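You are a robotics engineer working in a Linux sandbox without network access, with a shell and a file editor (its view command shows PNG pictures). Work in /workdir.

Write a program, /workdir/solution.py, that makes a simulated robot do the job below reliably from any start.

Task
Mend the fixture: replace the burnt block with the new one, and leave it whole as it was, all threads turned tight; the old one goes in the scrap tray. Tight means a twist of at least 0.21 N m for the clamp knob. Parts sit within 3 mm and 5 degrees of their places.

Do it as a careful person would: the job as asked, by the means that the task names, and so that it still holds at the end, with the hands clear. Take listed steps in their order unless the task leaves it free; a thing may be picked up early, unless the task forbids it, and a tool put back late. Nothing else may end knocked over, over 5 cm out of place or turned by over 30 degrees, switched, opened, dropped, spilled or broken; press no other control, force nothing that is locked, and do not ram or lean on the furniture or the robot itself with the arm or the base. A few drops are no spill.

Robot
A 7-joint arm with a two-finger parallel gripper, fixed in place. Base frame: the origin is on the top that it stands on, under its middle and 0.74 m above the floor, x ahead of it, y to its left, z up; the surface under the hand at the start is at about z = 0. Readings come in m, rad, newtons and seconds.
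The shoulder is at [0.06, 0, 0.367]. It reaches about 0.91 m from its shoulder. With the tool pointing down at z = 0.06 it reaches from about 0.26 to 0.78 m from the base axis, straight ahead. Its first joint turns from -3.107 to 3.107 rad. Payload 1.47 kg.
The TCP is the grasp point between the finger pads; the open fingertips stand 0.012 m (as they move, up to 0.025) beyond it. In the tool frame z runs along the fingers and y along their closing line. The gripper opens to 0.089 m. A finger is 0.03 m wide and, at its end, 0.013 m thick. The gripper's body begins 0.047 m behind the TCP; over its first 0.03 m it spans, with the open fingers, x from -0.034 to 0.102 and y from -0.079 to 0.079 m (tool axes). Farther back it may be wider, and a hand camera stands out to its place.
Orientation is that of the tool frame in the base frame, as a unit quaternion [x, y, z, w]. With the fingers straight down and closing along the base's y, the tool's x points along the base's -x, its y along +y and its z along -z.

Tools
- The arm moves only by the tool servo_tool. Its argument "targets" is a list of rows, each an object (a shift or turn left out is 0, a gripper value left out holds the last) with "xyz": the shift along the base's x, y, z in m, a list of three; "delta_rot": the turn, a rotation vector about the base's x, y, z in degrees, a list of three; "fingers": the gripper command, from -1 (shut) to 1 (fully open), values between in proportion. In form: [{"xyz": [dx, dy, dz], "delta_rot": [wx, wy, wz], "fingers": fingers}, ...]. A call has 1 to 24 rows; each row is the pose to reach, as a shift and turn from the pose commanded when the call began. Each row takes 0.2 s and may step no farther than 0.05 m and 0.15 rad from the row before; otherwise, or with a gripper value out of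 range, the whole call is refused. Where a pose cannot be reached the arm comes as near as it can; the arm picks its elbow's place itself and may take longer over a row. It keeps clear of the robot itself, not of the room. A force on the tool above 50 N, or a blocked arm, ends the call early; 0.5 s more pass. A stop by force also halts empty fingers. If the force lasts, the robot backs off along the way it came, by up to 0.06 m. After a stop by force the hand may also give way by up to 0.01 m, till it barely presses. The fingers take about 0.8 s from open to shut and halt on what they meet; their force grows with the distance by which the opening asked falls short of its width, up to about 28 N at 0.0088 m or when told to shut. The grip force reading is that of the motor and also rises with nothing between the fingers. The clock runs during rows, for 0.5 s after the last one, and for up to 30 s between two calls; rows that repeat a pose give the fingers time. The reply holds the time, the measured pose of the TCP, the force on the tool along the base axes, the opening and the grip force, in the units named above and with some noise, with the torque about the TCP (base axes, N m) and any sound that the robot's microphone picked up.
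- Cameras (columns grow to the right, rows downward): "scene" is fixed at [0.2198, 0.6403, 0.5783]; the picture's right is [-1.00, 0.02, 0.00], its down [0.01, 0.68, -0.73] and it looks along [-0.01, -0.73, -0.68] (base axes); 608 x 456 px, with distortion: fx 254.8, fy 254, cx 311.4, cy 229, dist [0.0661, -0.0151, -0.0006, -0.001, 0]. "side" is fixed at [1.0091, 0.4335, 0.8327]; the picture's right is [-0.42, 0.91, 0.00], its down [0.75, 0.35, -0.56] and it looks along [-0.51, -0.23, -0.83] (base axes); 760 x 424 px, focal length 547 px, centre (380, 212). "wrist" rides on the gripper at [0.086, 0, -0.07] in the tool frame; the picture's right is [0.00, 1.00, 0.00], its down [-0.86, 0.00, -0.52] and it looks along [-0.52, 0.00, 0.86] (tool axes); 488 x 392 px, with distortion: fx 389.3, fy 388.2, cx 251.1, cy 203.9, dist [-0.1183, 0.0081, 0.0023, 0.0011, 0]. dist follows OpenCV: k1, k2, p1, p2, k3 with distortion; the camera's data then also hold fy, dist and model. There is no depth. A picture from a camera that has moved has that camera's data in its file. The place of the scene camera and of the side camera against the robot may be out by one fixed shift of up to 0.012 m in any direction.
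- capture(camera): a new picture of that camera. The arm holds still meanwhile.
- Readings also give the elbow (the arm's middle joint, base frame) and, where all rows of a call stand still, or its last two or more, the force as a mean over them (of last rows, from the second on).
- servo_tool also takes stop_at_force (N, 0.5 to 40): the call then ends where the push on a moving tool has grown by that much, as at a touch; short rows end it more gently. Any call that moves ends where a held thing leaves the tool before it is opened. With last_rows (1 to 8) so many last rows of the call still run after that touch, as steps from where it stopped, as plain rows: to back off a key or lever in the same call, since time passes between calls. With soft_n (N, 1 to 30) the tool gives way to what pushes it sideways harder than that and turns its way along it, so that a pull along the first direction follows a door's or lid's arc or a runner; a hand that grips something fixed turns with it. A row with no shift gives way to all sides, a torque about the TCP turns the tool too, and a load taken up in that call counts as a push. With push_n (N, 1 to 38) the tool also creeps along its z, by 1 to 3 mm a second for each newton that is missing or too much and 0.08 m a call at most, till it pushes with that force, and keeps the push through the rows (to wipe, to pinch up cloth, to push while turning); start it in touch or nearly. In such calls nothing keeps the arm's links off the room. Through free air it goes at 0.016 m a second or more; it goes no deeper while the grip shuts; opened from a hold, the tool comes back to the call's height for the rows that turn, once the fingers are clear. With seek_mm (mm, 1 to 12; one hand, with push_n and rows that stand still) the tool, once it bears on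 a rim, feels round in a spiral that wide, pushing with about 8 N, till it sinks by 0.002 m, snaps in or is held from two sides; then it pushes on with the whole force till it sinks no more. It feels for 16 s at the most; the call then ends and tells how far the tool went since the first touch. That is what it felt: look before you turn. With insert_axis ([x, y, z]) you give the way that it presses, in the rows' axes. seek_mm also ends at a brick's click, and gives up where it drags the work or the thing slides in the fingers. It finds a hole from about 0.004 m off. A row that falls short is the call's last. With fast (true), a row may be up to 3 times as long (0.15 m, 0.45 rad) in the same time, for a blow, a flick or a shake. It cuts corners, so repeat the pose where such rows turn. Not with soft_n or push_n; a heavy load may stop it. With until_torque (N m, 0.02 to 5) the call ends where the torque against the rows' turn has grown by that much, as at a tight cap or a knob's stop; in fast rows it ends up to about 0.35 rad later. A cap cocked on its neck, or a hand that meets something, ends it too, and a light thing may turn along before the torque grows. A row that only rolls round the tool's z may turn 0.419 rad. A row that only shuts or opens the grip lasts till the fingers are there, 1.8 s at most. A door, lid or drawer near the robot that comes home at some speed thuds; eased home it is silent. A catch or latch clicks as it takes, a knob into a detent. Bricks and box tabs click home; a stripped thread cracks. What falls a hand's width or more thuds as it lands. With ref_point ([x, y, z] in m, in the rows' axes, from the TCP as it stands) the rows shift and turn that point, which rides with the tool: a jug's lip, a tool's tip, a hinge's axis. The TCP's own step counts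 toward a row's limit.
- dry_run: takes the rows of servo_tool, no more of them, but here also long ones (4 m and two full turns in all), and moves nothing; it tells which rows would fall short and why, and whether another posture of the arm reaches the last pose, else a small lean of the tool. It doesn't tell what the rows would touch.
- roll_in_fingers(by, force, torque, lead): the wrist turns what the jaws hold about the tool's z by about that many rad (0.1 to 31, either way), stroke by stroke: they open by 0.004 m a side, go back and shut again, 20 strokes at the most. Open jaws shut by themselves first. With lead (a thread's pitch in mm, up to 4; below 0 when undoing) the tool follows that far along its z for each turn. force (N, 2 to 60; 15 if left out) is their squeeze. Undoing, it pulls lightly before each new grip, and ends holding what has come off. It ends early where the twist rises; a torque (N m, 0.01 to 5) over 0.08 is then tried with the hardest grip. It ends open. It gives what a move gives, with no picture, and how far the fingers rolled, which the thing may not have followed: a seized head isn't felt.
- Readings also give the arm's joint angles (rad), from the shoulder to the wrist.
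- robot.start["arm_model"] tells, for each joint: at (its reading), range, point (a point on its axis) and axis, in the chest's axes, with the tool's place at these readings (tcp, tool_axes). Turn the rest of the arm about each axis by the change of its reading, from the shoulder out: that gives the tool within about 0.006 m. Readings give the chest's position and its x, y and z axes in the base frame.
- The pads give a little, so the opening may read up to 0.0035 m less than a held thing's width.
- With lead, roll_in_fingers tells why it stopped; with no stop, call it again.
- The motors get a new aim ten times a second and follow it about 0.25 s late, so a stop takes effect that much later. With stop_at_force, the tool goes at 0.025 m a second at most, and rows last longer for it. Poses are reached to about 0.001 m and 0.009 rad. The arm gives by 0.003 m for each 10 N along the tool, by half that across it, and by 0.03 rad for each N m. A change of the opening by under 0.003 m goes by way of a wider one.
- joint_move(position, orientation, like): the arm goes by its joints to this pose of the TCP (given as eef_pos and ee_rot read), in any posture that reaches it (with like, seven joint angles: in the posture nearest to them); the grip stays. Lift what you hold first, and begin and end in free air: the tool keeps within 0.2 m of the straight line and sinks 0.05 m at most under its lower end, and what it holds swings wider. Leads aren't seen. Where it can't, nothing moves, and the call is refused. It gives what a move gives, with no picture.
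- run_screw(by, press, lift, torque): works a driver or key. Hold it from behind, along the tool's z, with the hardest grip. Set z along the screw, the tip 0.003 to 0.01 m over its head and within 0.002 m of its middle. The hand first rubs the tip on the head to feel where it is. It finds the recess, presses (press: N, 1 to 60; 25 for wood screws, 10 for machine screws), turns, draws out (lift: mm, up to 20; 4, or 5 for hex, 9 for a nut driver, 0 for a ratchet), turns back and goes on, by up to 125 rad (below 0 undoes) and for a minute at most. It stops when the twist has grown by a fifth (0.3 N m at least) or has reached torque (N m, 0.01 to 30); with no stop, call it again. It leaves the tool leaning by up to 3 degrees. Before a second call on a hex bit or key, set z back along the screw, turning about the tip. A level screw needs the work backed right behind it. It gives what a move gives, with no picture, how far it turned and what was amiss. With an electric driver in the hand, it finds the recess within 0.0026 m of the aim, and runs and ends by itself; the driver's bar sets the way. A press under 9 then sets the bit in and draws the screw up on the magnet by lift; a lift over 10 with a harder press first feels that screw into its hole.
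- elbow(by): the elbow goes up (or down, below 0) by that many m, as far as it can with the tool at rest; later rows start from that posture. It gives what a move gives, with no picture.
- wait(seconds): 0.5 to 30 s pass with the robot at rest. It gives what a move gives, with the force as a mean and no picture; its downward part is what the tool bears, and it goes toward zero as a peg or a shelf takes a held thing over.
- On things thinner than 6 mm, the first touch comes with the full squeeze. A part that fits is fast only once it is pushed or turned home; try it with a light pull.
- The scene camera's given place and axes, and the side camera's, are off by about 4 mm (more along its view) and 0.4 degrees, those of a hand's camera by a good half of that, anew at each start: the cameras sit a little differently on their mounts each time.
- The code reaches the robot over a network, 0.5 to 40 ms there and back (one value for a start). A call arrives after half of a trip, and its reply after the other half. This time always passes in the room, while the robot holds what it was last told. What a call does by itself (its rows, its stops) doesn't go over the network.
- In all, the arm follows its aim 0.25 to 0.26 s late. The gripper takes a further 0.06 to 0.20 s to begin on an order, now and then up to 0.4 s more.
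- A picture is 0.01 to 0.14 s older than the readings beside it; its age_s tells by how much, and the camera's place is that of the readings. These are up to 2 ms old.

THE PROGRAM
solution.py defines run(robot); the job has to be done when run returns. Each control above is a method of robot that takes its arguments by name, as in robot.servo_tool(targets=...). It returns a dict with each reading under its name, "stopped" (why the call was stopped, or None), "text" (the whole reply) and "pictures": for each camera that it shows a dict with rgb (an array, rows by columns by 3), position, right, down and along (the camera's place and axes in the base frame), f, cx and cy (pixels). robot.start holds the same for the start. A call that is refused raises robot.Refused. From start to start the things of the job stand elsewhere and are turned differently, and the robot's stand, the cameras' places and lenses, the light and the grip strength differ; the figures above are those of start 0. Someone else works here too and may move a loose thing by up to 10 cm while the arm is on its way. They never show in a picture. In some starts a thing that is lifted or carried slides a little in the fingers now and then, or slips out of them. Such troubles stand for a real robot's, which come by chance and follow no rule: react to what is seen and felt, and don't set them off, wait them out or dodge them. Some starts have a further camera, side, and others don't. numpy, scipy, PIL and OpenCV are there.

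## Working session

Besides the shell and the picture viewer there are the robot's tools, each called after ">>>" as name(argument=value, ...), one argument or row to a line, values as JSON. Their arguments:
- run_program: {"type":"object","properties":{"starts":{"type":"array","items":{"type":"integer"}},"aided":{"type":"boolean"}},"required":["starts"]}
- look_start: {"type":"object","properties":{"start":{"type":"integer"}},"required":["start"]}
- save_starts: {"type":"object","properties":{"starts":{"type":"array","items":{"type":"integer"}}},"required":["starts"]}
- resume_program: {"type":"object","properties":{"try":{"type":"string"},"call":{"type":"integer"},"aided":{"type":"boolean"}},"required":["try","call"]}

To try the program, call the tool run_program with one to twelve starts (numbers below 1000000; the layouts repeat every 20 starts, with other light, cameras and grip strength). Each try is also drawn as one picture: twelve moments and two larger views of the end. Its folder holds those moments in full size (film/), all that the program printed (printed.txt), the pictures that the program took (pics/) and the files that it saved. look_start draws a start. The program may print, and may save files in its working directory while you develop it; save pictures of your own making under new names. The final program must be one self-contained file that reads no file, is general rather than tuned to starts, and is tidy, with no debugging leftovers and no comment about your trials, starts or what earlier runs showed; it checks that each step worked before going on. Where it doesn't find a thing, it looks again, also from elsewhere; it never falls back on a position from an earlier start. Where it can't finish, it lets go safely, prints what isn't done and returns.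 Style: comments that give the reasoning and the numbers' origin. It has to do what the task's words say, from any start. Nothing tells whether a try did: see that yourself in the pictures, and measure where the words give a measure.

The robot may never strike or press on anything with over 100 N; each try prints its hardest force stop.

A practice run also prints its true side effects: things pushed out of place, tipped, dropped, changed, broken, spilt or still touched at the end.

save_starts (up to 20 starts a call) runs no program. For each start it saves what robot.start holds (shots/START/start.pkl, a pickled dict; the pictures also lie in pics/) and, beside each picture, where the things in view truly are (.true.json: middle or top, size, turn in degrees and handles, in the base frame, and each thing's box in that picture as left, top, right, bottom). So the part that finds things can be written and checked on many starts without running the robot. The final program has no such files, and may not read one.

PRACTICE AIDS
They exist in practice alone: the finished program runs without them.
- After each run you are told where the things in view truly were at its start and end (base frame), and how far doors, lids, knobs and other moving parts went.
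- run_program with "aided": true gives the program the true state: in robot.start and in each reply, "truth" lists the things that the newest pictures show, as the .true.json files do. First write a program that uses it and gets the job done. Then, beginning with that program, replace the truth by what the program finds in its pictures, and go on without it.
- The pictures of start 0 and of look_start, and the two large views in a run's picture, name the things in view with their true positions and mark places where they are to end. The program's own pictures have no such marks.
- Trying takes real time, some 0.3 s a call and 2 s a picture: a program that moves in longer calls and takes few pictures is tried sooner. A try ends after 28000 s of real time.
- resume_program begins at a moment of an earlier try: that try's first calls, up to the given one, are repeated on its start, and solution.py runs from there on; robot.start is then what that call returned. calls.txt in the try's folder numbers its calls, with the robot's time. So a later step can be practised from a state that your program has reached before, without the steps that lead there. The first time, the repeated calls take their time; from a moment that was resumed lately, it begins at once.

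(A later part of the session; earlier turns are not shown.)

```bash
        self.free = np.zeros(bench_cells(MAP_CELL).shape[:2], bool)     # where bare mat was seen
        self.failed = []                    # tool poses that led to trouble

    # -- room

    def solids(self, things):
        """(solid, pose) of the fixture's base and of those things that lie at a known place."""
        placed = [(solid, thing.pose) for thing in things if thing.pose is not None and thing is not self.held
                  for solid in thing.shape.solids]
        return placed + [(solid, self.frame) for solid in FRAME if self.frame is not None]

    def clearance(self, poses, opening=None, ignore=()):
        """Over these tool poses: the least gap at the fingers and the load, and that at the hand and forearm."""
        fine = finger_points(self.arm.opening if opening is None else opening)
        if self.held:
            fine = np.vstack([fine, apply(self.arm.grip, self.held.shape.points)])
        centres = []
        for T in poses:
            wrist = wrist_centre(T)
            centres.append(np.vstack([apply(T, fine), apply(T, HAND[:, :3]), np.linspace(wrist, elbow_above(wrist), 5)[:3]]))
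        centres = np.array(centres)
        distance = centres[..., 2]
        things = [thing for thing in self.parts + [self.tray, self.leaflet] if thing not in ignore]
        for solid, T in self.solids(things):
            distance = np.minimum(distance, solid.distance(apply(inv(T), centres)))
        for solid in STAND:
            distance[:, :-3] = np.minimum(distance[:, :-3], solid.distance(centres[:, :-3]))
        return distance[:, :len(fine)].min(), (distance[:, len(fine):] - np.r_[HAND[:, 3], [0.065] * 3]).min()

    def effort(self, T, opening=None, gap=0.8 * MM, ignore=()):
        """What speaks against a tool pose; infinite where it can't be taken."""
        lean, twist = lean_and_twist(T)
        if stretch(T) > REACH or radius(T[:3, 3]) < NEAREST or abs(twist) > TWIST:
            return np.inf
        fine, room = self.clearance([T], opening, ignore)
        if fine < gap or room < 0:
            return np.inf
        tried = sum(norm(T[:3, 3] - F[:3, 3]) < 15 * MM and norm(turn_between(T, F)) < 12 * DEG for F in self.failed)
        return (0.1 * abs(twist - self.arm.twist) + max(abs(twist) - 2, 0) + norm(lean)
                + max(1 - room / (30 * MM), 0) + tried)

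    def travel(self, goal):
        """Go there by the lowest clear way: what slips from low down stays upright and near."""
        arm = self.arm
        ends = min(*self.clearance([arm.tool, goal]), 15 * MM) - 1.5 * MM
        lowest = max(arm.tool[2, 3], goal[2, 3])
        heights = [lowest + by for by in (0, 0.02, 0.04, 0.07, 0.12, 0.2) if lowest + by < HIGH] + [max(HIGH, lowest)]
        ways = sorted(itertools.product(heights, (0, -0.06, 0.06, -0.14, 0.14)), key=lambda way: way[0] + abs(way[1]) / 2)
        paths = (arc(arm.tool, goal, arm.twist, *way) for way in ways)
        if norm(goal[:3, 3] - arm.tool[:3, 3]) < 0.12 and norm(turn_between(arm.tool, goal)) < 15 * DEG:
            paths = itertools.chain([straight(arm.tool, goal)], paths)
        path = next((path for path in paths if min(self.clearance(path)) >= ends), None)
        stopped = arm.follow(path + [goal]) if path else 'no way there is clear'    # the last row lets it come to rest
        self.check_load()
        if stopped or norm(arm.tool[:3, 3] - goal[:3, 3]) > 6 * MM or norm(turn_between(arm.tool, goal)) > 3 * DEG:
            self.failed.append(goal)
            raise Trouble(f'the hand did not get to {goal[:3, 3].round(3)}: {stopped or "it fell short"}')

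    def rise(self):
        """Straight up to where nothing is in the way."""
        self.arm.follow(straight(self.arm.tool, pulled_in(raised(self.arm.tool, max(HIGH - self.arm.tool[2, 3], 0)))))
        self.check_load()

    def check_load(self):
        """Notice an empty hand, and note that the thing is to be sought below it."""
        if self.held and self.arm.opening < 8 * MM or self.held and self.arm.reply['grasp_force'] < 2:
            self.lose()

    def lose(self):
        thing, self.held = self.held, None
        T = self.arm.tool @ self.arm.grip
        thing.pose = thing.shape.resting(level(0, 0, heading(T)), T[:2, 3])
        raise Trouble(f'the {thing.name} has slipped out of the fingers')

    # -- looking

    def look(self, at=None):
        """A picture of the hand camera; whatever else is known to be there may hide edges of the thing looked at."""
        view = self.arm.view(self.arm.picture('wrist'))
        if self.held and self.held is not at:
            view.cover(self.held.shape.solids, view.tool @ self.arm.grip)
        if not self.held:
            self.free |= bench_map([view], 'mat', 0, MAP_CELL)
            self.free &= ~bench_map([view], 'orange', 0.01, MAP_CELL) & ~bench_map([view], 'red', 0.01, MAP_CELL)
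        if at and at is not self.held:
            view.screens += self.solids([part for part in self.parts if part is not at])
        return view

    def viewpoint(self, point, distance):
        """Go where the point lies on the tool's axis: the camera sees all of that axis."""
        options = [backed_off(tool_pose(point, twist, (0, -lean * DEG, 0)), distance + farther)
                   for lean in (0, 12, 25, 40) for farther in (0, 0.05, 0.15)
                   for twist in [self.arm.twist, *np.arange(-150, 151, 30) * DEG]]
        efforts = [self.effort(T, gap=15 * MM) + 5 * norm(T[:3, 3] - point) for T in options]
        if min(efforts) == np.inf:
            raise Trouble(f'there is no room to look at {point.round(3)}')
        self.travel(options[np.argmin(efforts)])

    def lookalikes(self, thing, view):
        """The pixels of other things that have this one's colour."""
        others = {'orange': [self.burnt, self.sound, self.new], 'black': [self.burnt], 'white': [self.leaflet]}
        mask = np.zeros_like(view.open)
        for other in others.get(thing.shape.colours[0][0], []):
            if other is not thing and other is not self.held and other.pose is not None:
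                mask |= view.silhouette(other.shape.solids, other.pose, grow=2)
        return mask

    def recognise(self, thing, view, guess):
        """The likeness and pose of the best match in the picture, starting from the guess."""
        shape = thing.shape

        def fitted(T):
            T = fit_at_rest(shape, [view], T)
            taken = any(other.pose is not None and norm(other.pose[:3, 3] - T[:3, 3]) < 8 * MM
                        for other in self.parts if other is not thing and other.shape.solids is shape.solids)
            return (0 if taken or shape.lowest(T) < -6 * MM else likeness(shape, [view], T)), T

        matches = [fitted(guess)]
        if matches[0][0] < SURE:
            for blob, point in blobs(view, shape, self.lookalikes(thing, view)):
                covers = [fit_blob(shape, view, blob, point, rest, any_height=True) for rest in shape.rests]
                matches += [fitted(T) for overlap, T in covers if overlap > 0.5]
        return max(matches, key=lambda match: match[0])

    def sweep(self):
        """Look over the whole bench from high up, the nearest part first; yields the new views."""
        here = bearing(self.arm.tool[:3, 3])
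        self.rise()
        for angle in sorted(np.arange(-90, 91, 36) * DEG, key=lambda angle: abs(angle - here)):
            point = apply(level(SHOULDER[0], 0, angle), (0.42, 0, HIGH))
            views = []
            for twist in (-2.4, 0, 2.4) if self.arm.twist < 0 else (2.4, 0, -2.4):
                self.travel(tool_pose(point, twist))
                views.append(self.look())
            yield views + [View(self.arm.picture(name)) for name in self.cameras]

    def guesses(self, thing):
        """Where to seek a thing: where it was, then round there from higher up, then everywhere."""
        def seen_in(views):
            return sightings(thing.shape, views, lambda view: self.lookalikes(thing, view))[:3]

        if thing.pose is not None:
            yield thing.pose
            self.viewpoint(thing.pose[:3, 3], 0.3)
            yield from seen_in([self.look()])
        for views in self.sweep():
            yield from seen_in(views)

    def locate(self, thing):
        """Find the thing and measure it from close by; returns that view."""
        distance = 0.17 if thing is self.tray else 0.12 if thing is self.plate else 0.10
        if not self.held and self.arm.opening < 0.05:       # shut fingers would hide it
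            self.arm.set_opening(0.06)
        for guess in self.guesses(thing):
            for _ in range(3):
                try:
                    self.viewpoint(apply(guess, thing.shape.middle), distance)
                except Trouble:
                    if self.held is None:
                        break
                    raise
                view = self.look(thing)
                score, T = self.recognise(thing, view, guess)
                if score < LIKELY:
                    break
                thing.pose, moved, guess = T, norm(T[:2, 3] - guess[:2, 3]), T
                if moved < 30 * MM:         # else it is at the picture's edge
                    return view
        raise Stuck(f'the {thing.name} is nowhere to be seen')

    def survey(self):
        """Find everything before anything is taken apart."""
        self.arm.set_opening(FULL_OPENING)
        self.rise()
        self.arm.raise_elbow()
        for views in itertools.chain([self.overviews], self.sweep()):
            score, T = max((find_fixture(view) for view in views), key=lambda match: match[0])
            if score > 0.6 and self.survey_from(T):
                break
        else:
            raise Stuck('the fixture is nowhere to be seen')
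        self.calibrate()
        for thing in (self.tray, self.new):
            found = sightings(thing.shape, self.overviews, lambda view: view.silhouette(FIXTURE.solids, self.frame, 6))
            thing.pose = found[0] if found else None
            if thing.pose is None:
                self.locate(thing)

    def ring_of_views(self, centre, height, aside):
        """Four views, a quarter turn apart, each from aside (m) toward the camera's side."""
        views = []
        for twist in np.array([-135, -45, 45, 135]) * DEG * (1 if self.arm.twist < 0 else -1):
            T = pulled_in(tool_pose(np.r_[centre[:2], height], twist) @ pose((aside, 0, 0)))
            while self.effort(T, gap=15 * MM) == np.inf and T[2, 3] < HIGH:
                T = raised(T, 0.02)
            self.travel(T)
            views.append(self.look())
        return views

    def survey_from(self, guess):
        """Look all round from above the supposed fixture; says whether it is the fixture."""
        views = self.ring_of_views(guess[:3, 3], HIGH, 0)
        score, T = max((find_fixture(view) for view in views[:2]), key=lambda match: match[0])
        T = fit_pose(FIXTURE, views, T, LYING_FLAT)
        self.overviews = self.overviews + views
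        if score < 0.6:
            return False
        self.frame = T
        self.plate.pose, self.knob.pose = self.seat(PLATE_SEAT), self.seat(KNOB_SEAT)
        self.leaflet.pose = fit_pose(LEAFLET, views, find_leaflet(self.overviews, T)[1], LYING_FLAT)
        return True

    def seat(self, height, x=0):
        return self.frame @ pose((x * MM, 0, height * MM))

    def calibrate(self):
        """Fit the fixture and the camera's true mount together: the mount's error turns with the hand."""
        views = self.ring_of_views(self.frame[:3, 3], 0.17, 0.035)
        for view in views:
            view.screens += [(solid, self.knob.pose) for solid in KNOB.solids]

        def model(x):
            self.arm.correction = pose(x[6:9], x[9:])
            for view in views:
                view.pose = view.given @ self.arm.correction
            return nudged(self.frame, x)

        self.frame = fit_edges(FIXTURE, views, model, LYING_FLAT + (3 * MM,) * 3 + (0.5 * DEG,) * 3, (12, 9, 6, 4, 3, 2, 2))
        if agreement(FIXTURE, views, self.frame) < 0.5:
            raise Trouble('the fixture could not be measured')
        self.plate.pose, self.knob.pose = self.seat(PLATE_SEAT), self.seat(KNOB_SEAT)
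        orange = {x: self.orange_in_window(views, x) for x in (-POCKET_X, POCKET_X)}
        self.pocket = min(orange, key=orange.get)
        if orange[self.pocket] > 0.3 or orange[-self.pocket] < 0.5:
            raise Trouble('it is not plain which block is burnt')
        self.burnt.pose, self.sound.pose = self.seat(POCKET_FLOOR, self.pocket), self.seat(POCKET_FLOOR, -self.pocket)

    def orange_in_window(self, views, x):
        points = apply(self.seat(POCKET_FLOOR + 20, x), grid(np.linspace(-9, 9, 5), (-3, 0, 3), (0,)) * MM)
        seen, orange = np.hstack([np.array(view.sample('orange', points)) & view.shows(points) for view in views])
        return orange.sum() / max(seen.sum(), 1)


SURE, LIKELY = 0.8, 0.5     # likeness: a clean match has 0.85 or more, a wrong one seldom 0.4
E
cat > p3_job.py <<'E'


# ---------------------------------------------------------------- handling

# The hand's lean about its closing line (above 0 the camera goes up) at which it clears the bench.
LEAN_RANGE = (-35 * DEG, 56 * DEG)


def proper_grip(shape, yaw=0.0):
    """The tool, in the thing's frame: square over its middle, closing across its width."""
    return pointing_down((0, 0, shape.tips + fingertip(shape.size[1])), yaw)


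def setting_down(grip):
    """The tool's orientation that sets a held thing down upright, or else as near to that as
    a quarter turn allows; and how many quarter turns it will then lack."""
    pitch = np.arctan2(grip[0, 2], -grip[2, 2])
    options = [(abs(quarters), abs(lean), lean) for quarters in (-2, -1, 0, 1, 2)
               for lean in [pitch + quarters * np.pi / 2] if abs(lean - np.clip(lean, *LEAN_RANGE)) < 3 * DEG]
    quarters, _, lean = min(options)
    return pointing_down((0, 0, 0), 0) @ pose(turn=(0, lean, 0)), quarters


def makeshift_grips(shape, T):
    """Grips (tool pose, width, cost) for a thing that lies toppled, askew or out of straight reach."""
    if shape.is_round:
        across = np.arctan2(T[2, 1], T[2, 0]) + np.pi / 2
        lines = [(apply(level(0, 0, across + k * 30 * DEG), (1, 0, 0)), shape.size[1]) for k in range(12)]
    else:
        lines = [(sign * np.eye(3)[k], shape.size[k]) for k in (0, 1) for sign in (1, -1) if shape.size[k] < 0.06]
    shifts = np.insert(grid(*[np.arange(-24, 25, 1.5) * MM] * 2), 1, 0, axis=1)
    for (line, width), lean in itertools.product(lines, (0, 8, -8, 15, -15, 25, -25, 35, -35, 45, 55)):
        y = T[:3, :3] @ line
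        if abs(y[2]) > np.sin(28 * DEG):
            continue
        z = unit(y * y[2] - UP)
        tool = np.eye(4)
        tool[:3] = np.c_[np.cross(y, z), y, z, apply(T, shape.handle.mean(0))]
        tool = backed_off(tool @ pose(turn=(0, lean * DEG, 0)), fingertip(width))
        grip = inv(tool) @ T
        later, quarters = setting_down(grip)
        # Shift the pads to cover most of the handle, yet stay off the bench both now and when setting down.
        tips = np.vstack([finger_points(width), finger_points(width + 2 * PLAY)])
        above = np.minimum(*[apply(R, tips)[:, 2].min() + shifts @ R[2, :3] - shape.lowest(R @ grip) for R in (tool, later)])
        handle = apply(grip, shape.handle)[None] - shifts[:, None]
        covered = ((np.abs(handle[..., 0]) < 15 * MM) & (np.abs(handle[..., 2] - fingertip(width) + 14 * MM) < 14 * MM)).mean(1)
        for margin in (2 * MM, 7 * MM):
            merit = (covered - 10 * np.abs(shifts[:, 0])) * (above > margin)
            if merit.max() > 0.15:
                yield tool @ pose(shifts[merit.argmax()]), width, 3 + 3 * quarters - 2 * merit.max()


class Hands(Bench):
    """Picking things up and putting them down."""

    def seatings(self, seats, grip):
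        """Tool poses that would hold a thing in one of its seats."""
        return [seat @ inv(grip) for seat in seats]

    def choose_grip(self, thing, seats):
        """The best grip as (tool pose, width): the proper one if it can be had, and can then reach a seat."""
        shape, T = thing.shape, thing.pose
        options = []
        if tilt(T) < 20 * DEG:
            for yaw in np.arange(0, 360, 30 if shape.is_round else 180) * DEG:
                grip = proper_grip(shape, yaw)
                awkward = min((abs(lean_and_twist(seat @ grip)[1]) > TWIST) * 2 + k / 2 for k, seat in enumerate(seats))
                options.append((T @ grip, shape.size[1], awkward))

        def effort(option):
            tool, width, cost = option
            return cost + max(self.effort(backed_off(tool, by), width + 2 * PLAY) for by in (0, 0.03))

        best = min(options, key=effort, default=None)
        if best is None or effort(best) > 2.5:
            best = min(options + list(makeshift_grips(shape, T)), key=effort, default=None)
        if best is None or effort(best) == np.inf:
            raise Trouble(f'the fingers have no room at the {thing.name}')
        return best[:2]

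    def pick(self, thing, view, seats):
        """Grip the thing that the view has just shown, and lift it clear."""
        arm, shape = self.arm, thing.shape
        tool, width = self.choose_grip(thing, seats)
        depth = apply(inv(tool) @ thing.pose, shape.corners)[:, 2].min()
        arm.set_opening(width + 2 * PLAY)
        self.travel(backed_off(tool, fingertip(arm.opening) - depth + 12 * MM))
        # A last look from just above: it gives a second line of sight, and someone may have moved the thing.
        views = [view, self.look(thing)]
        T = fit_at_rest(shape, views, thing.pose)
        if likeness(shape, views, T) < LIKELY:
            raise Trouble(f'the {thing.name} is no longer as it was')
        if shape.is_round:      # the fit can't tell its turn about its own axis
            T = T @ level(0, 0, -heading(inv(thing.pose) @ T))
        tool, thing.pose = T @ inv(thing.pose) @ tool, T
        self.close_on(thing, tool, width)
        self.lift()

    def close_on(self, thing, tool, width):
        arm = self.arm
        above = arm.tool
        if arm.feel_to(tool, 4):        # a fingertip is on something: grip just over that
            arm.feel_to(backed_off(arm.tool, 1 * MM), 10)
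        else:
            arm.settle(tool)
        if norm(arm.tool[:3, 3] - tool[:3, 3]) < 8 * MM:
            arm.set_opening(0)
            if abs(arm.opening - width) < 3.5 * MM:
                self.held, arm.grip = thing, inv(arm.tool) @ thing.pose
                arm.grip[1, 3] -= apply(arm.grip, thing.shape.middle)[1]      # the fingers centre it
                return
            arm.set_opening(width + 2 * PLAY)
        self.failed.append(tool)
        arm.feel_to(above, 15)
        raise Trouble(f'the fingers did not get hold of the {thing.name}')

    def lift(self):
        """Straight up, gently in case it is caught, till the load is well clear of everything."""
        arm = self.arm
        by = next((by for by in np.arange(15, 90, 2) * MM if self.clearance([raised(arm.tool, by)])[0] > 12 * MM), 0.09)
        goal = pulled_in(raised(arm.tool, by))
        stopped = arm.feel_to(goal, 15)
        if stopped and arm.opening > 8 * MM:
            arm.do('wait', seconds=0.8)
        self.check_load()
        if stopped and goal[2, 3] - arm.tool[2, 3] > 5 * MM:
            thing = self.held
            self.let_go()
            raise Trouble(f'the {thing.name} is caught')

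    def measure_grip(self):
        """See how the load sits in the fingers. The pads leave it free only to slide between them."""
        shape, arm = self.held.shape, self.arm
        view = self.look(self.held)

        def fitted(slide, spread):
            start = nudged(arm.grip, np.array(slide), (0, 0, shape.tips + 3 * MM))
            T = fit_edges(shape, [view], lambda x: view.tool @ nudged(start, x, shape.middle), spread)
            return likeness(shape, [view], T), inv(view.tool) @ T

        best = fitted(np.zeros(6), (1.5 * MM, 0.7 * MM, 1.5 * MM, 1 * DEG, 3 * DEG, 1.5 * DEG))
        if best[0] < SURE:
            loose = (8 * MM, 0.7 * MM, 8 * MM, 1.5 * DEG, 15 * DEG, 1.5 * DEG)
            slid = max((fitted((x * MM, 0, z * MM, 0, pitch * DEG, 0), loose)
                        for x, z, pitch in grid((-6, 0, 6), (0, 6), (-20, 0, 20))), key=lambda match: match[0])
            best = slid if slid[0] > best[0] + 0.08 else best
        if best[0] >= LIKELY:
            arm.grip = best[1]
        return best[0] >= LIKELY

    def let_go(self):
        """Open the fingers and draw them off the thing."""
        arm, thing = self.arm, self.held
        thing.pose, self.held = arm.tool @ arm.grip, None
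        depth = apply(arm.grip, thing.shape.corners)[:, 2].min()
        arm.set_opening(arm.opening + 2 * PLAY)
        arm.feel_to(pulled_in(backed_off(arm.tool, fingertip(arm.opening) - depth + 20 * MM)), 15)

    def is_free(self, points):
        cells = ((points[:, :2] - BENCH_CORNER) / MAP_CELL).round().astype(int)
        return self.free[tuple(np.clip(cells, 0, np.array(self.free.shape) - 1).T)].all()

    def set_down(self, spots, floor=0.0, ignore=()):
        """Lower the load at the best of these (xy, cost) till it rests, and let go."""
        arm, shape = self.arm, self.held.shape

        def tool_at(xy, yaw):
            T = level(0, 0, yaw) @ setting_down(arm.grip)[0] @ arm.grip
            return raised(shape.resting(T, xy), floor) @ inv(arm.grip)

        def effort(option):
            tool = tool_at(*option[:2])
            return option[2] + self.effort(raised(tool, 3 * MM), min(arm.opening + 2 * PLAY, FULL_OPENING), 0, ignore)

        best = min(spots, key=effort, default=None)
        if best is None or effort(best) == np.inf:
            raise Trouble(f'there is no room to set the {self.held.name} down')
        self.travel(pulled_in(raised(tool_at(*best[:2]), 20 * MM + (TRAY.size[2] if floor else 0))))
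        above = arm.tool
        sure = self.measure_grip()
        tool = tool_at(*best[:2])
        arm.feel_to(raised(tool, above[2, 3] - tool[2, 3]), 6)
        arm.feel_to(raised(tool, -8 * MM), 4)
        self.check_load()
        if sure and arm.tool[2, 3] - tool[2, 3] > 6 * MM:
            self.failed.append(raised(tool, 3 * MM))
            arm.feel_to(above, 15)
            raise Trouble(f'something lies where the {self.held.name} was to go')
        self.let_go()

    def park(self):
        """Set the load down on bare mat, near by, in easy reach and with room for the fingers all round."""
        shape, here = self.held.shape, self.arm.tool[:2, 3]
        yaw = heading(self.arm.tool) + np.pi
        spots = []
        for room in (0.055, 0.035):
            patch = grid(*[np.linspace(-half, half, int(half / 0.005)) for half in shape.size[:2] / 2 + room], (0,))
            things = self.solids(self.parts + [self.tray, self.leaflet]) + [(solid, np.eye(4)) for solid in STAND]
            for xy in sorted(here + grid(*[np.arange(-0.4, 0.41, 0.02)] * 2), key=lambda xy: norm(xy - here)):
                if not 0.3 < radius(xy) < 0.62 or not self.is_free(xy[None]):
                    continue
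                for turn in np.arange(-180, 180, 30) * DEG:
                    points = apply(level(*xy, yaw + turn), patch)
                    if self.is_free(points) and all(solid.distance(apply(inv(T), points)).min() > 0 for solid, T in things):
                        spots.append((xy, yaw + turn, 4 * norm(xy - here) - 20 * room + 0.2 * abs(turn)))
                if len(spots) > 100 + 100 * (room < 0.05):
                    break
        self.set_down(spots)

    def scrap(self):
        """Lay the load on the floor of the scrap tray."""
        self.locate(self.tray)
        spots = [(apply(self.tray.pose, offset)[:2], heading(self.tray.pose) + k * np.pi / 2, 20 * norm(offset))
                 for offset in grid((-20, 0, 20), (-10, 0, 10), (0,)) * MM for k in range(4)]
        self.set_down(spots, TRAY_FLOOR * MM, ignore=[self.tray])

    def fit(self, seats, stages):
        """Lower the load into the best of its seats. stages: the heights (mm) of its foot at which it engages."""
        arm, shape = self.arm, self.held.shape
        clear = (stages[0] + 12) * MM - seats[0][2, 3]

        def effort(k):
            if np.arccos(-np.clip(arm.grip[2, 2], -1, 1)) > 12 * DEG:
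                return np.inf
            return k / 2 * (not shape.is_round) + self.effort(raised(seats[k] @ inv(arm.grip), clear))

        k = min(range(len(seats)), key=effort)
        if effort(k) == np.inf or abs(arm.opening - shape.size[1]) > 3.5 * MM:
            return self.park()          # to take it again with a better grip
        self.travel(raised(seats[k] @ inv(arm.grip), clear))
        above = arm.tool
        if not self.measure_grip() or effort(k) == np.inf:
            return self.park()
        seated = seats[k] @ inv(arm.grip)
        tips = apply(seated, finger_points(arm.opening))[:, 2].min() - seats[k][2, 3]
        if tips < shape.tips - 4 * MM:
            return self.park()

        def short():
            self.check_load()
            return arm.tool[2, 3] - seated[2, 3] > 2 * MM

        for stage in stages:
            goal = raised(seated, (stage + 2.5) * MM - seats[k][2, 3])
            if arm.feel_to(goal, 5):
                break
            arm.settle(goal, about=arm.grip[:3, 3])
        arm.feel_to(raised(seated, -3 * MM), 5)
        if short():
            arm.do('servo_tool', targets=[{}] * 2, push_n=8, seek_mm=3)
        if short():
            arm.feel_to(above, 15)
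            self.check_load()
            raise Trouble(f'the {self.held.name} did not go in')
        self.let_go()


# ---------------------------------------------------------------- the job

TIGHT = 0.21            # N m, as the task asks
TIGHTEN_TO = 0.36       # a mean of eight readings is good to 0.04 N m, so this leaves a safe margin


class Job(Hands):

    def persist(self, step, tries=12):
        """Repeat a step till it says that it is done."""
        for _ in range(tries):
            try:
                if step():
                    return
            except Trouble as trouble:
                print(f'{trouble}; trying again')
        raise Stuck('it kept going wrong')

    def bring(self, thing, is_there, put, seats=(np.eye(4),)):
        """Move a thing till a fresh look shows it where it belongs."""
        def step():
            if not self.held:
                view = self.locate(thing)
                if is_there(thing.pose):
                    return True
                if thing is self.knob and self.on_thread(thing.pose):
                    self.unscrew()
                else:
                    self.pick(thing, view, seats)
            put()
            return False

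        self.persist(step, 16)

    def is_aside(self, thing):
        outline = apply(inv(self.frame) @ thing.pose, thing.shape.points)
        return BASE.distance(outline * (1, 1, 0)).min() > 20 * MM

    def in_tray(self, T):
        offset = apply(inv(self.tray.pose) @ T, BURNT.corners)
        return (np.abs(offset[:, :2]) < TRAY.size[:2] / 2 + 2 * MM).all() and offset[:, 2].min() < 10 * MM

    @staticmethod
    def sits_at(T, seat):
        """Well within the task's 3 mm and 5 degrees; the blocks and the plate look alike when turned end for end."""
        return (norm(T[:2, 3] - seat[:2, 3]) < 2.5 * MM and abs(T[2, 3] - seat[2, 3]) < 2 * MM
                and tilt(T) < 3 * DEG and abs(wrapped(heading(T) - heading(seat), np.pi)) < 4.5 * DEG)

    def on_thread(self, T):
        return norm(T[:2, 3] - self.frame[:2, 3]) < 3.5 * MM and T[2, 3] < (THREAD_START + 2.5) * MM and tilt(T) < 10 * DEG

    def grip_knob(self, twist):
        """Put the open fingers round the knob, with the tool's axis on the stud's."""
        arm = self.arm
        tool = tool_pose(np.r_[self.frame[:2, 3], self.knob.pose[2, 3] + proper_grip(KNOB)[2, 3]], twist)
        arm.set_opening(KNOB.size[1] + 2 * PLAY)
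        self.travel(raised(tool, 30 * MM))
        if arm.feel_to(tool, 5):
            arm.feel_to(raised(tool, 30 * MM), 15)
            raise Trouble('the fingers met something on their way round the knob')
        arm.settle(tool)

    def leave_knob(self):
        self.arm.set_opening(KNOB.size[1] + 2 * PLAY)
        self.arm.feel_to(raised(self.arm.tool, 35 * MM), 15)

    def unscrew(self):
        """One spell of undoing, about 2.5 turns; ends holding the knob if it has come off."""
        arm = self.arm
        self.grip_knob(0.0)
        start = arm.tool[2, 3]
        stopped = arm.do('roll_in_fingers', by=-31, lead=-PITCH, force=25)
        self.knob.pose = level(*self.frame[:2, 3], 0, min(self.knob.pose[2, 3] + arm.tool[2, 3] - start, STUD_TOP * MM))
        if stopped and abs(arm.opening - KNOB.size[1]) < 3.5 * MM:
            arm.set_opening(0)
            self.held, arm.grip = self.knob, inv(proper_grip(KNOB))
            self.lift()
        else:
            self.leave_knob()
            raise Trouble('the knob is still on its thread')

    def twist_on_knob(self):
        return self.arm.reply['wrist_torque'][2]

    def tighten(self):
        """Run the knob down, then turn it home by the wrist's torque."""
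        arm = self.arm
        self.locate(self.knob)
        if not self.on_thread(self.knob.pose):
            self.put_knob_on()
        self.grip_knob(0.0)
        if self.knob.pose[2, 3] > (KNOB_SEAT + 0.8) * MM:
            start = arm.tool[2, 3]
            arm.do('roll_in_fingers', by=31, lead=PITCH, torque=0.2, force=25)
            self.knob.pose = self.seat(max((self.knob.pose[2, 3] + arm.tool[2, 3] - start) / MM, KNOB_SEAT))
            self.leave_knob()
            return False
        return self.turn_home()

    def turn_home(self):
        arm = self.arm
        arm.do('roll_in_fingers', by=31, lead=PITCH, torque=0.2, force=25)
        readings = []
        for _ in range(8):
            arm.do('wait', seconds=0.5)
            readings.append(self.twist_on_knob())
        zero = np.mean(readings)
        arm.set_opening(0)
        readings = [0.0] * 8
        turned_by = 0
        while turned_by < 120 and np.mean(readings[-8:]) < TIGHTEN_TO:
            # The twist grows by about 0.015 N m a degree near the end.
            step = 4.0 if np.mean(readings[-3:]) < 0.15 else 1.25
            if arm.do('servo_tool', targets=[{'delta_rot': [0, 0, -step]}]):
                break
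            turned_by += step
            readings.append(self.twist_on_knob() - zero)
        self.torque = np.mean(readings[-8:])
        self.leave_knob()
        return self.torque >= TIGHTEN_TO

    def put_knob_on(self):
        seats = [self.seat(THREAD_START) @ level(0, 0, k * 30 * DEG) for k in range(12)]
        self.bring(self.knob, self.on_thread, lambda: self.fit(seats, [STUD_TOP]), seats)

    def put_in_seat(self, thing, seat, stages):
        seats = [seat, seat @ level(0, 0, np.pi)]
        self.bring(thing, lambda T: self.sits_at(T, seat), lambda: self.fit(seats, stages), seats)

    def steps(self):
        return [
            ('find the fixture, the new block and the tray', lambda: self.persist(lambda: self.survey() or True, 3)),
            ('take the knob off', lambda: self.bring(self.knob, lambda T: self.is_aside(self.knob), self.park)),
            ('take the plate off', lambda: self.bring(self.plate, lambda T: self.is_aside(self.plate), self.park)),
            ('scrap the burnt block', lambda: self.bring(self.burnt, self.in_tray, self.scrap)),
            ('fit the new block', lambda: self.put_in_seat(self.new, self.seat(POCKET_FLOOR, self.pocket), [RIM_TOP])),
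            ('put the plate on', lambda: self.put_in_seat(self.plate, self.seat(PLATE_SEAT), [STUD_TOP, POCKET_FLOOR + 20])),
            ('put the knob on', self.put_knob_on),
            ('tighten the knob', lambda: self.persist(self.tighten)),
        ]

    def withdraw(self):
        """Leave nothing in the hand, and the hand clear."""
        try:
            if self.held:
                self.persist(lambda: not self.held or self.park(), 3)
        except Stuck:
            self.arm.feel_to(raised(self.arm.tool, -self.arm.tool[2, 3]), 4)
            self.let_go()
        self.rise()


def run(robot):
    job = Job(robot)
    steps = job.steps()
    try:
        while steps:
            steps[0][1]()
            print('done:', steps.pop(0)[0])
        print(f'The fixture is mended; the knob took {job.torque:.2f} N m.')
    except Stuck as reason:
        print(f'Stopped, as {reason}. Not done: {", ".join(name for name, _ in steps)}.')
    job.withdraw()
E
cat > tail.py <<'E'


# ---- development logging
import time as _time
_ROBOT = {}
def _fmt(T): return 'None' if T is None else f'{np.round(T[:3,3]*1000,1).tolist()} yaw {heading(T)/DEG:.1f} tilt {tilt(T)/DEG:.1f}'
_NAMES = {'knob': 'clamp knob', 'guide plate': 'guide plate', 'burnt block': 'burnt block', 'new block': 'block', 'sound block': 'block', 'scrap tray': 'scrap tray', 'leaflet': 'fixture leaflet'}
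def _err(thing, T):
    c = apply(T, thing.shape.middle)
    L = [t for t in _ROBOT.get('truth', []) if t['name'] == _NAMES[thing.name]]
    if not L: return ''
    t = min(L, key=lambda t: norm(np.array(t['centre']) - c))
    return f" ERR {np.round((c-t['centre'])*1000,1).tolist()} dyaw {wrapped(heading(T)-t['yaw']*DEG,np.pi)/DEG:.1f} truetilt {t['tilt']}"
def _wrap(cls, name, after=None, before=None):
    f = getattr(cls, name)
    def g(self, *a, **k):
        if before: before(self, *a, **k)
        r = f(self, *a, **k)
        if after: after(self, r, *a, **k)
        return r
    setattr(cls, name, g)
def _picture(self, camera):
    r = self.robot.capture(camera=camera); _ROBOT['n'] = _ROBOT.get('n', 0) + 1
    _ROBOT['truth'] = r.get('truth', []); return r['pictures'][camera]
Arm.picture = _picture
def _do(self, r, control, **k):
    _ROBOT['n'] = _ROBOT.get('n', 0) + 1; p = self.reply
    t = k.get('targets', [])
    if r or control != 'servo_tool' or 'push_n' in k or 'reach' in p['text'] or 'sound' in p['text'] or 'hear' in p['text'] or (len(t) == 1 and 'fingers' in t[0]):
        extra = ' | '.join(l for l in p['text'].split('\n') if not l.startswith(('eef', 'ee_rot', 'joint', 'elbow', 'chest', 'clock', 'stops so')))
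        if control != 'wait': print(f"   #{_ROBOT['n']} t={p['clock']} {control}", {a: b for a, b in k.items() if a != 'targets'}, p['eef_pos'], f'j7 {self.twist:.2f}', extra[:330])
_wrap(Arm, 'do', _do)
_wrap(Arm, 'settle', lambda s, r, goal, about=(0,0,0), **k: print(f"   #{_ROBOT['n']} settled", np.round((apply(s.tool,about)-apply(goal,about))*1000,1), np.round(turn_between(goal,s.tool)/DEG,1)))
_wrap(Bench, 'recognise', lambda s, r, thing, *a: print(f" #{_ROBOT['n']} recognise {thing.name} {r[0]:.2f} {_fmt(r[1])}{_err(thing, r[1])}"))
_wrap(Bench, 'survey', lambda s, r: print(' survey: frame', _fmt(s.frame), _err(s.plate, s.plate.pose), 'corr', np.round(s.arm.correction[:3,3]*1000,1), np.round(turn_between(np.eye(4), s.arm.correction)/DEG,2), '\n  leaflet', _fmt(s.leaflet.pose), '\n  tray', _fmt(s.tray.pose), '\n  new', _fmt(s.new.pose), 'pocket', s.pocket))
_wrap(Hands, 'measure_grip', lambda s, r: print(f" #{_ROBOT['n']} grip {s.held.name} {r} {np.round(s.arm.grip[:3,3]*1000,1)} pitch {np.arctan2(s.arm.grip[0,2],-s.arm.grip[2,2])/DEG:.1f}{_err(s.held, s.arm.tool @ s.arm.grip)}"))
_wrap(Hands, 'close_on', before=lambda s, thing, tool, width: print(f" #{_ROBOT['n']} close_on {thing.name} {_fmt(thing.pose)}{_err(thing, thing.pose)} lean {np.round(lean_and_twist(tool)[0]/DEG)} twist {lean_and_twist(tool)[1]:.2f} w {width:.3f}"))
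_wrap(Hands, 'let_go', before=lambda s: print(f" #{_ROBOT['n']} let_go {s.held.name} {_fmt(s.arm.tool @ s.arm.grip)}"))
_likeness = likeness
def likeness(shape, views, T):
    r = _likeness(shape, views, T)
    if _ROBOT.get('k', 0) != _ROBOT['n']:
        _ROBOT['k'] = _ROBOT['n']; print(f"      like {r:.2f} edges {agreement(shape, views, T):.2f} colour {min(colour_share(shape, v, T) for v in views):.2f}")
    return r
_run = run
def run(robot):
    t = _time.process_time()
    try: _run(robot)
    finally: print('cpu', round(_time.process_time() - t), 'calls', _ROBOT.get('n'))
E
cat > mk.sh <<'E'
cd /workdir/dev
cat p1_vision.py p2_robot.py p3_job.py > prog.py
if [ "$1" = final ]; then cp prog.py ../solution.py; else cat prog.py tail.py > ../solution.py; fi
python3 -c "import ast;ast.parse(open('/workdir/solution.py').read())"; wc -l ../solution.py
E
bash mk.sh; python3 - <<'E'
from prog import *
# geometry checks
T=pointing_down((.4581,.2746,.2994),0); print(lean_and_twist(T), elbow_above(wrist_centre(T)))
U=tool_pose(np.array([.4,.3,.1]),1.0,(0,-.3,0)); print(lean_and_twist(U),U[:3,2])
for lean in(-20,30):
    tool=pointing_down((0,0,.05),0)@pose(turn=(0,lean*DEG,0)); g=inv(tool); R,q=setting_down(g); print(lean,tool[2,0],(R@g)[:3,2].round(2),q)
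import time
for sh in (BLOCK,KNOB):
  for r in sh.rests:
    t=time.time();T=sh.resting(r,np.array([.5,0])); G=sorted(makeshift_grips(sh,T),key=lambda g:g[2]); print(len(G),round(time.time()-t,2),[(round(np.degrees(np.arcsin(g[0][2,0]))),round(g[1],3),round(g[2],2)) for g in G[:6]])
E
```

```text
1506 ../solution.py
(array([-0., -0.,  0.]), np.float64(-2.537761145618529)) [0.11401022 0.03725497 0.65717445]
(array([ 9.45929247e-17, -3.00000000e-01,  0.00000000e+00]), np.float64(1.0)) [ 0.22159224  0.19552256 -0.95533649]
-20 -0.3420201433256688 [-0.  0.  1.] 0
30 0.49999999999999983 [-0.  0.  1.] 0
64 0.22 [(0, np.float64(0.044), np.float64(1.75)), (0, np.float64(0.044), np.float64(1.75)), (8, np.float64(0.044), np.float64(1.99)), (-8, np.float64(0.044), np.float64(1.99)), (8, np.float64(0.044), np.float64(1.99)), (-8, np.float64(0.044), np.float64(1.99))]
42 0.11 [(55, np.float64(0.044), np.float64(2.44)), (-35, np.float64(0.044), np.float64(2.59)), (0, np.float64(0.044), np.float64(4.4)), (8, np.float64(0.044), np.float64(4.4)), (-8, np.float64(0.044), np.float64(4.4)), (0, np.float64(0.044), np.float64(4.4))]
42 0.11 [(55, np.float64(0.03), np.float64(2.6)), (-35, np.float64(0.03), np.float64(2.66)), (0, np.float64(0.03), np.float64(4.8)), (0, np.float64(0.03), np.float64(4.8)), (8, np.float64(0.03), np.float64(4.8)), (8, np.float64(0.03), np.float64(4.8))]
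88 0.2 [(-35, np.float64(0.044), np.float64(4.83)), (-35, np.float64(0.044), np.float64(4.83)), (55, np.float64(0.044), np.float64(5.1)), (55, np.float64(0.044), np.float64(5.1)), (-35, np.float64(0.03), np.float64(5.15)), (-35, np.float64(0.03), np.float64(5.15))]
264 0.66 [(0, np.float64(0.032), np.float64(1.0)), (0, np.float64(0.032), np.float64(1.0)), (8, np.float64(0.032), np.float64(1.0)), (8, np.float64(0.032), np.float64(1.0)), (-8, np.float64(0.032), np.float64(1.0)), (-8, np.float64(0.032), np.float64(1.0))]
44 0.14 [(-35, np.float64(0.032), np.float64(1.08)), (55, np.float64(0.032), np.float64(1.09)), (-35, np.float64(0.032), np.float64(1.83)), (55, np.float64(0.032), np.float64(1.84)), (0, np.float64(0.032), np.float64(4.0)), (0, np.float64(0.032), np.float64(4.0))]
44 0.14 [(-15, np.float64(0.032), np.float64(1.0)), (-25, np.float64(0.032), np.float64(1.0)), (-35, np.float64(0.032), np.float64(1.06)), (35, np.float64(0.032), np.float64(1.06)), (45, np.float64(0.032), np.float64(1.09)), (55, np.float64(0.032), np.float64(1.09))]
240 0.77 [(55, np.float64(0.032), np.float64(5.19)), (55, np.float64(0.032), np.float64(5.19)), (55, np.float64(0.032), np.float64(5.19)), (55, np.float64(0.032), np.float64(5.19)), (55, np.float64(0.032), np.float64(5.19)), (55, np.float64(0.032), np.float64(5.19))]
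```

>>> run_program(
  starts=[0,18],
  aided=true,
)

```text
start 0: the program ran to its end; ended at 552 s after 263 calls; force stops 0; side effects: none; picture: runs/010_start0/film.png
truly, at the start (base frame, m): block middle [0.572, 0.15, 0.026], turned -180.0 degrees; block middle [0.756, 0.249, 0.01], turned -113.0 degrees; guide plate middle [0.52, 0.15, 0.036], turned -180.0 degrees; clamp knob middle [0.52, 0.15, 0.057], turned -180.0 degrees; burnt block middle [0.468, 0.15, 0.026], turned -180.0 degrees; scrap top [0.251, 0.218, 0.004], turned -174.0 degrees; scrap tray middle [0.251, 0.218, 0.014], turned -174.0 degrees; exchange stand middle [0.738, 0.086, 0.005], turned -160.0 degrees
truly, at the end (base frame, m): block middle [0.572, 0.15, 0.026], turned 180.0 degrees; block middle [0.468, 0.15, 0.026], turned 180.0 degrees; guide plate middle [0.519, 0.27, 0.006], turned 180.0 degrees; clamp knob middle [0.6, 0.031, 0.015], turned 120.0 degrees; burnt block middle [0.249, 0.217, 0.014], turned -175.0 degrees; scrap top [0.251, 0.218, 0.004], turned -174.0 degrees; fixture leaflet middle [0.517, -0.14, 0.133], turned 171.0 degrees; scrap tray middle [0.251, 0.218, 0.014], turned -174.0 degrees; exchange stand middle [0.738, 0.086, 0.005], turned -160.0 degrees
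 [0.1, 1.0, 0.8] | mean force: [-0.07, 0.1, -0.07] | wrist_torque: [0.0, 0.0, 0.0] | width: 0.05 | grasp_force: 0.0
      like 0.22 edges 0.22 colour 0.71
the new block is no longer as it was; trying again
      like 0.86 edges 0.86 colour 0.88
 #239 recognise new block 0.86 [473.7, 149.8, 45.7] yaw -1.5 tilt 164.3 ERR [8.4, -0.0, 10.1] dyaw -1.5 truetilt 0
   #240 t=521.1 servo_tool {} [0.4773, 0.1492, 0.1364] j7 0.78 force: [0.7, -0.1, -0.7] | mean force: [-0.1, -0.35, -0.17] | wrist_torque: [-0.01, 0.01, -0.01] | width: 0.05 | grasp_force: 0.0
      like 0.23 edges 0.23 colour 0.70
the new block is no longer as it was; trying again
      like 0.84 edges 0.84 colour 0.88
 #244 recognise new block 0.84 [473.4, 149.8, 45.6] yaw -1.5 tilt 164.6 ERR [8.1, -0.1, 10.0] dyaw -1.5 truetilt 0
   #245 t=527.5 servo_tool {} [0.4781, 0.1494, 0.1361] j7 0.79 force: [0.2, -0.2, 0.0] | mean force: [-0.34, 0.1, 0.0] | wrist_torque: [0.02, 0.02, 0.0] | width: 0.05 | grasp_force: 0.1
      like 0.15 edges 0.15 colour 0.62
the new block is no longer as it was; trying again
      like 0.85 edges 0.85 colour 0.88
 #249 recognise new block 0.85 [473.2, 149.8, 46.2] yaw -1.5 tilt 164.0 ERR [7.9, 0.0, 10.6] dyaw -1.5 truetilt 0
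   #250 t=533.8 servo_tool {} [0.4759, 0.1495, 0.1369] j7 0.78 force: [0.1, -0.4, -0.1] | mean force: [-0.24, 0.14, 0.08] | wrist_torque: [0.0, 0.05, 0.03] | width: 0.05 | grasp_force: 0.0
      like 0.16 edges 0.16 colour 0.64
the new block is no longer as it was; trying again
      like 0.84 edges 0.84 colour 0.88
 #254 recognise new block 0.84 [473.3, 149.9, 45.8] yaw -1.3 tilt 164.0 ERR [8.0, 0.1, 10.2] dyaw -1.3 truetilt 0
   #255 t=540.4 servo_tool {} [0.4754, 0.1488, 0.1364] j7 0.78 force: [0.3, -0.4, -0.5] | mean force: [0.11, 0.03, -0.02] | wrist_torque: [-0.01, 0.03, 0.0] | width: 0.05 | grasp_force: 0.1
      like 0.20 edges 0.20 colour 0.69
the new block is no longer as it was; trying again
      like 0.84 edges 0.84 colour 0.88
 #259 recognise new block 0.84 [473.3, 149.9, 46.0] yaw -1.4 tilt 163.9 ERR [8.1, 0.1, 10.4] dyaw -1.4 truetilt 0
   #260 t=546.7 servo_tool {} [0.4748, 0.1502, 0.1365] j7 0.79 force: [0.2, -1.0, -0.4] | mean force: [0.15, -0.12, 0.4] | wrist_torque: [0.0, 0.01, 0.0] | width: 0.05 | grasp_force: 0.0
      like 0.32 edges 0.32 colour 0.79
the new block is no longer as it was; trying again
Stopped, as it kept going wrong. Not done: fit the new block, put the plate on, put the knob on, tighten the knob.
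cpu 52 calls 263

start 18: the program ran to its end; ended at 499 s after 200 calls; force stops 0; side effects: pressed on wally- with the arm or base; picture: runs/010_start18/film.png
truly, at the start (base frame, m): block middle [0.572, 0.25, 0.026], turned -180.0 degrees; block middle [0.483, 0.143, 0.01], turned -111.0 degrees; guide plate middle [0.52, 0.25, 0.036], turned -180.0 degrees; clamp knob middle [0.52, 0.25, 0.057], turned -180.0 degrees; burnt block middle [0.468, 0.25, 0.026], turned -180.0 degrees; scrap top [0.332, 0.209, 0.004], turned -168.0 degrees; fixture leaflet middle [0.518, -0.012, 0.133], turned 179.0 degrees; scrap tray middle [0.332, 0.209, 0.014], turned -168.0 degrees
truly, at the end (base frame, m): block middle [0.572, 0.25, 0.026], turned 180.0 degrees; block middle [0.483, 0.143, 0.01], turned -111.0 degrees; guide plate middle [0.261, 0.37, 0.006], turned -180.0 degrees; clamp knob middle [0.365, 0.37, 0.015], turned 179.0 degrees; burnt block middle [0.468, 0.25, 0.026], turned 180.0 degrees; scrap top [0.332, 0.209, 0.004], turned -168.0 degrees; scrap tray middle [0.332, 0.209, 0.014], turned -168.0 degrees; fixture leaflet middle [0.495, -0.08, 0.133], turned -161.0 degrees
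width: 0.0508 | grasp_force: 0.0 | hardest press of base, trunk or arm so far: 282 N
      like 0.32 edges 0.32 colour 0.85
the burnt block is no longer as it was; trying again
      like 0.47 edges 0.47 colour 0.86
 #179 recognise burnt block 0.84 [469.4, 248.4, 37.6] yaw -4.2 tilt 168.0 ERR [3.3, -0.8, 1.8] dyaw -4.2 truetilt 0
   #180 t=467.7 servo_tool {} [0.4712, 0.252, 0.1291] j7 1.98 force: [-0.6, 0.0, -0.3] | mean force: [0.21, -0.01, -0.21] | wrist_torque: [0.02, 0.02, -0.02] | width: 0.0508 | grasp_force: 0.0 | hardest press of base, trunk or arm so far: 282 N
      like 0.34 edges 0.34 colour 0.81
the burnt block is no longer as it was; trying again
      like 0.80 edges 0.80 colour 0.96
 #184 recognise burnt block 0.95 [468.5, 249.7, 33.5] yaw -2.7 tilt 172.2 ERR [1.6, 0.5, -2.4] dyaw -2.7 truetilt 0
   #185 t=475.2 servo_tool {} [0.4702, 0.2489, 0.1272] j7 1.97 force: [0.3, -0.1, -0.1] | mean force: [0.21, 0.25, 0.06] | wrist_torque: [0.01, 0.0, -0.02] | width: 0.0508 | grasp_force: 0.1 | hardest press of base, trunk or arm so far: 282 N
      like 0.69 edges 0.69 colour 0.75
 #187 close_on burnt block [469.8, 250.3, 32.9] yaw -0.4 tilt 179.3 ERR [1.7, 0.2, -3.1] dyaw -0.4 truetilt 0 lean [16. 28. -0.] twist 0.53 w 0.030
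   #191 settled [-0.4  0.3 -0.3] [ 0.2 -0.1 -0. ]
   #192 t=483.6 servo_tool {} [0.4913, 0.25, 0.0466] j7 1.06 force: [0.4, 0.7, -0.5] | mean force: [0.03, -0.25, 0.26] | wrist_torque: [-0.59, 0.08, 0.37] | width: 0.0403 | grasp_force: 28.2 | hardest press of base, trunk or arm so far: 282 N
   #193 t=484.8 servo_tool {} [0.4913, 0.2501, 0.0466] j7 1.06 force: [0.5, -0.1, -0.6] | mean force: [0.03, 0.09, -0.09] | wrist_torque: [-0.01, 0.0, -0.01] | width: 0.0501 | grasp_force: 0.1 | hardest press of base, trunk or arm so far: 282 N
the fingers did not get hold of the burnt block; trying again
      like 0.79 edges 0.79 colour 0.95
 #196 recognise burnt block 0.79 [470.6, 246.6, 41.8] yaw -5.8 tilt 163.6 ERR [5.3, -2.6, 6.2] dyaw -5.8 truetilt 0
   #197 t=491.6 servo_tool {} [0.4698, 0.2501, 0.122] j7 1.94 force: [0.7, 0.4, -0.5] | mean force: [-0.12, 0.05, 0.15] | wrist_torque: [0.01, -0.01, -0.02] | width: 0.0641 | grasp_force: 0.0 | hardest press of base, trunk or arm so far: 282 N
      like 0.15 edges 0.15 colour 0.70
the burnt block is no longer as it was; trying again
Stopped, as it kept going wrong. Not done: scrap the burnt block, fit the new block, put the plate on, put the knob on, tighten the knob.
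cpu 37 calls 200
```

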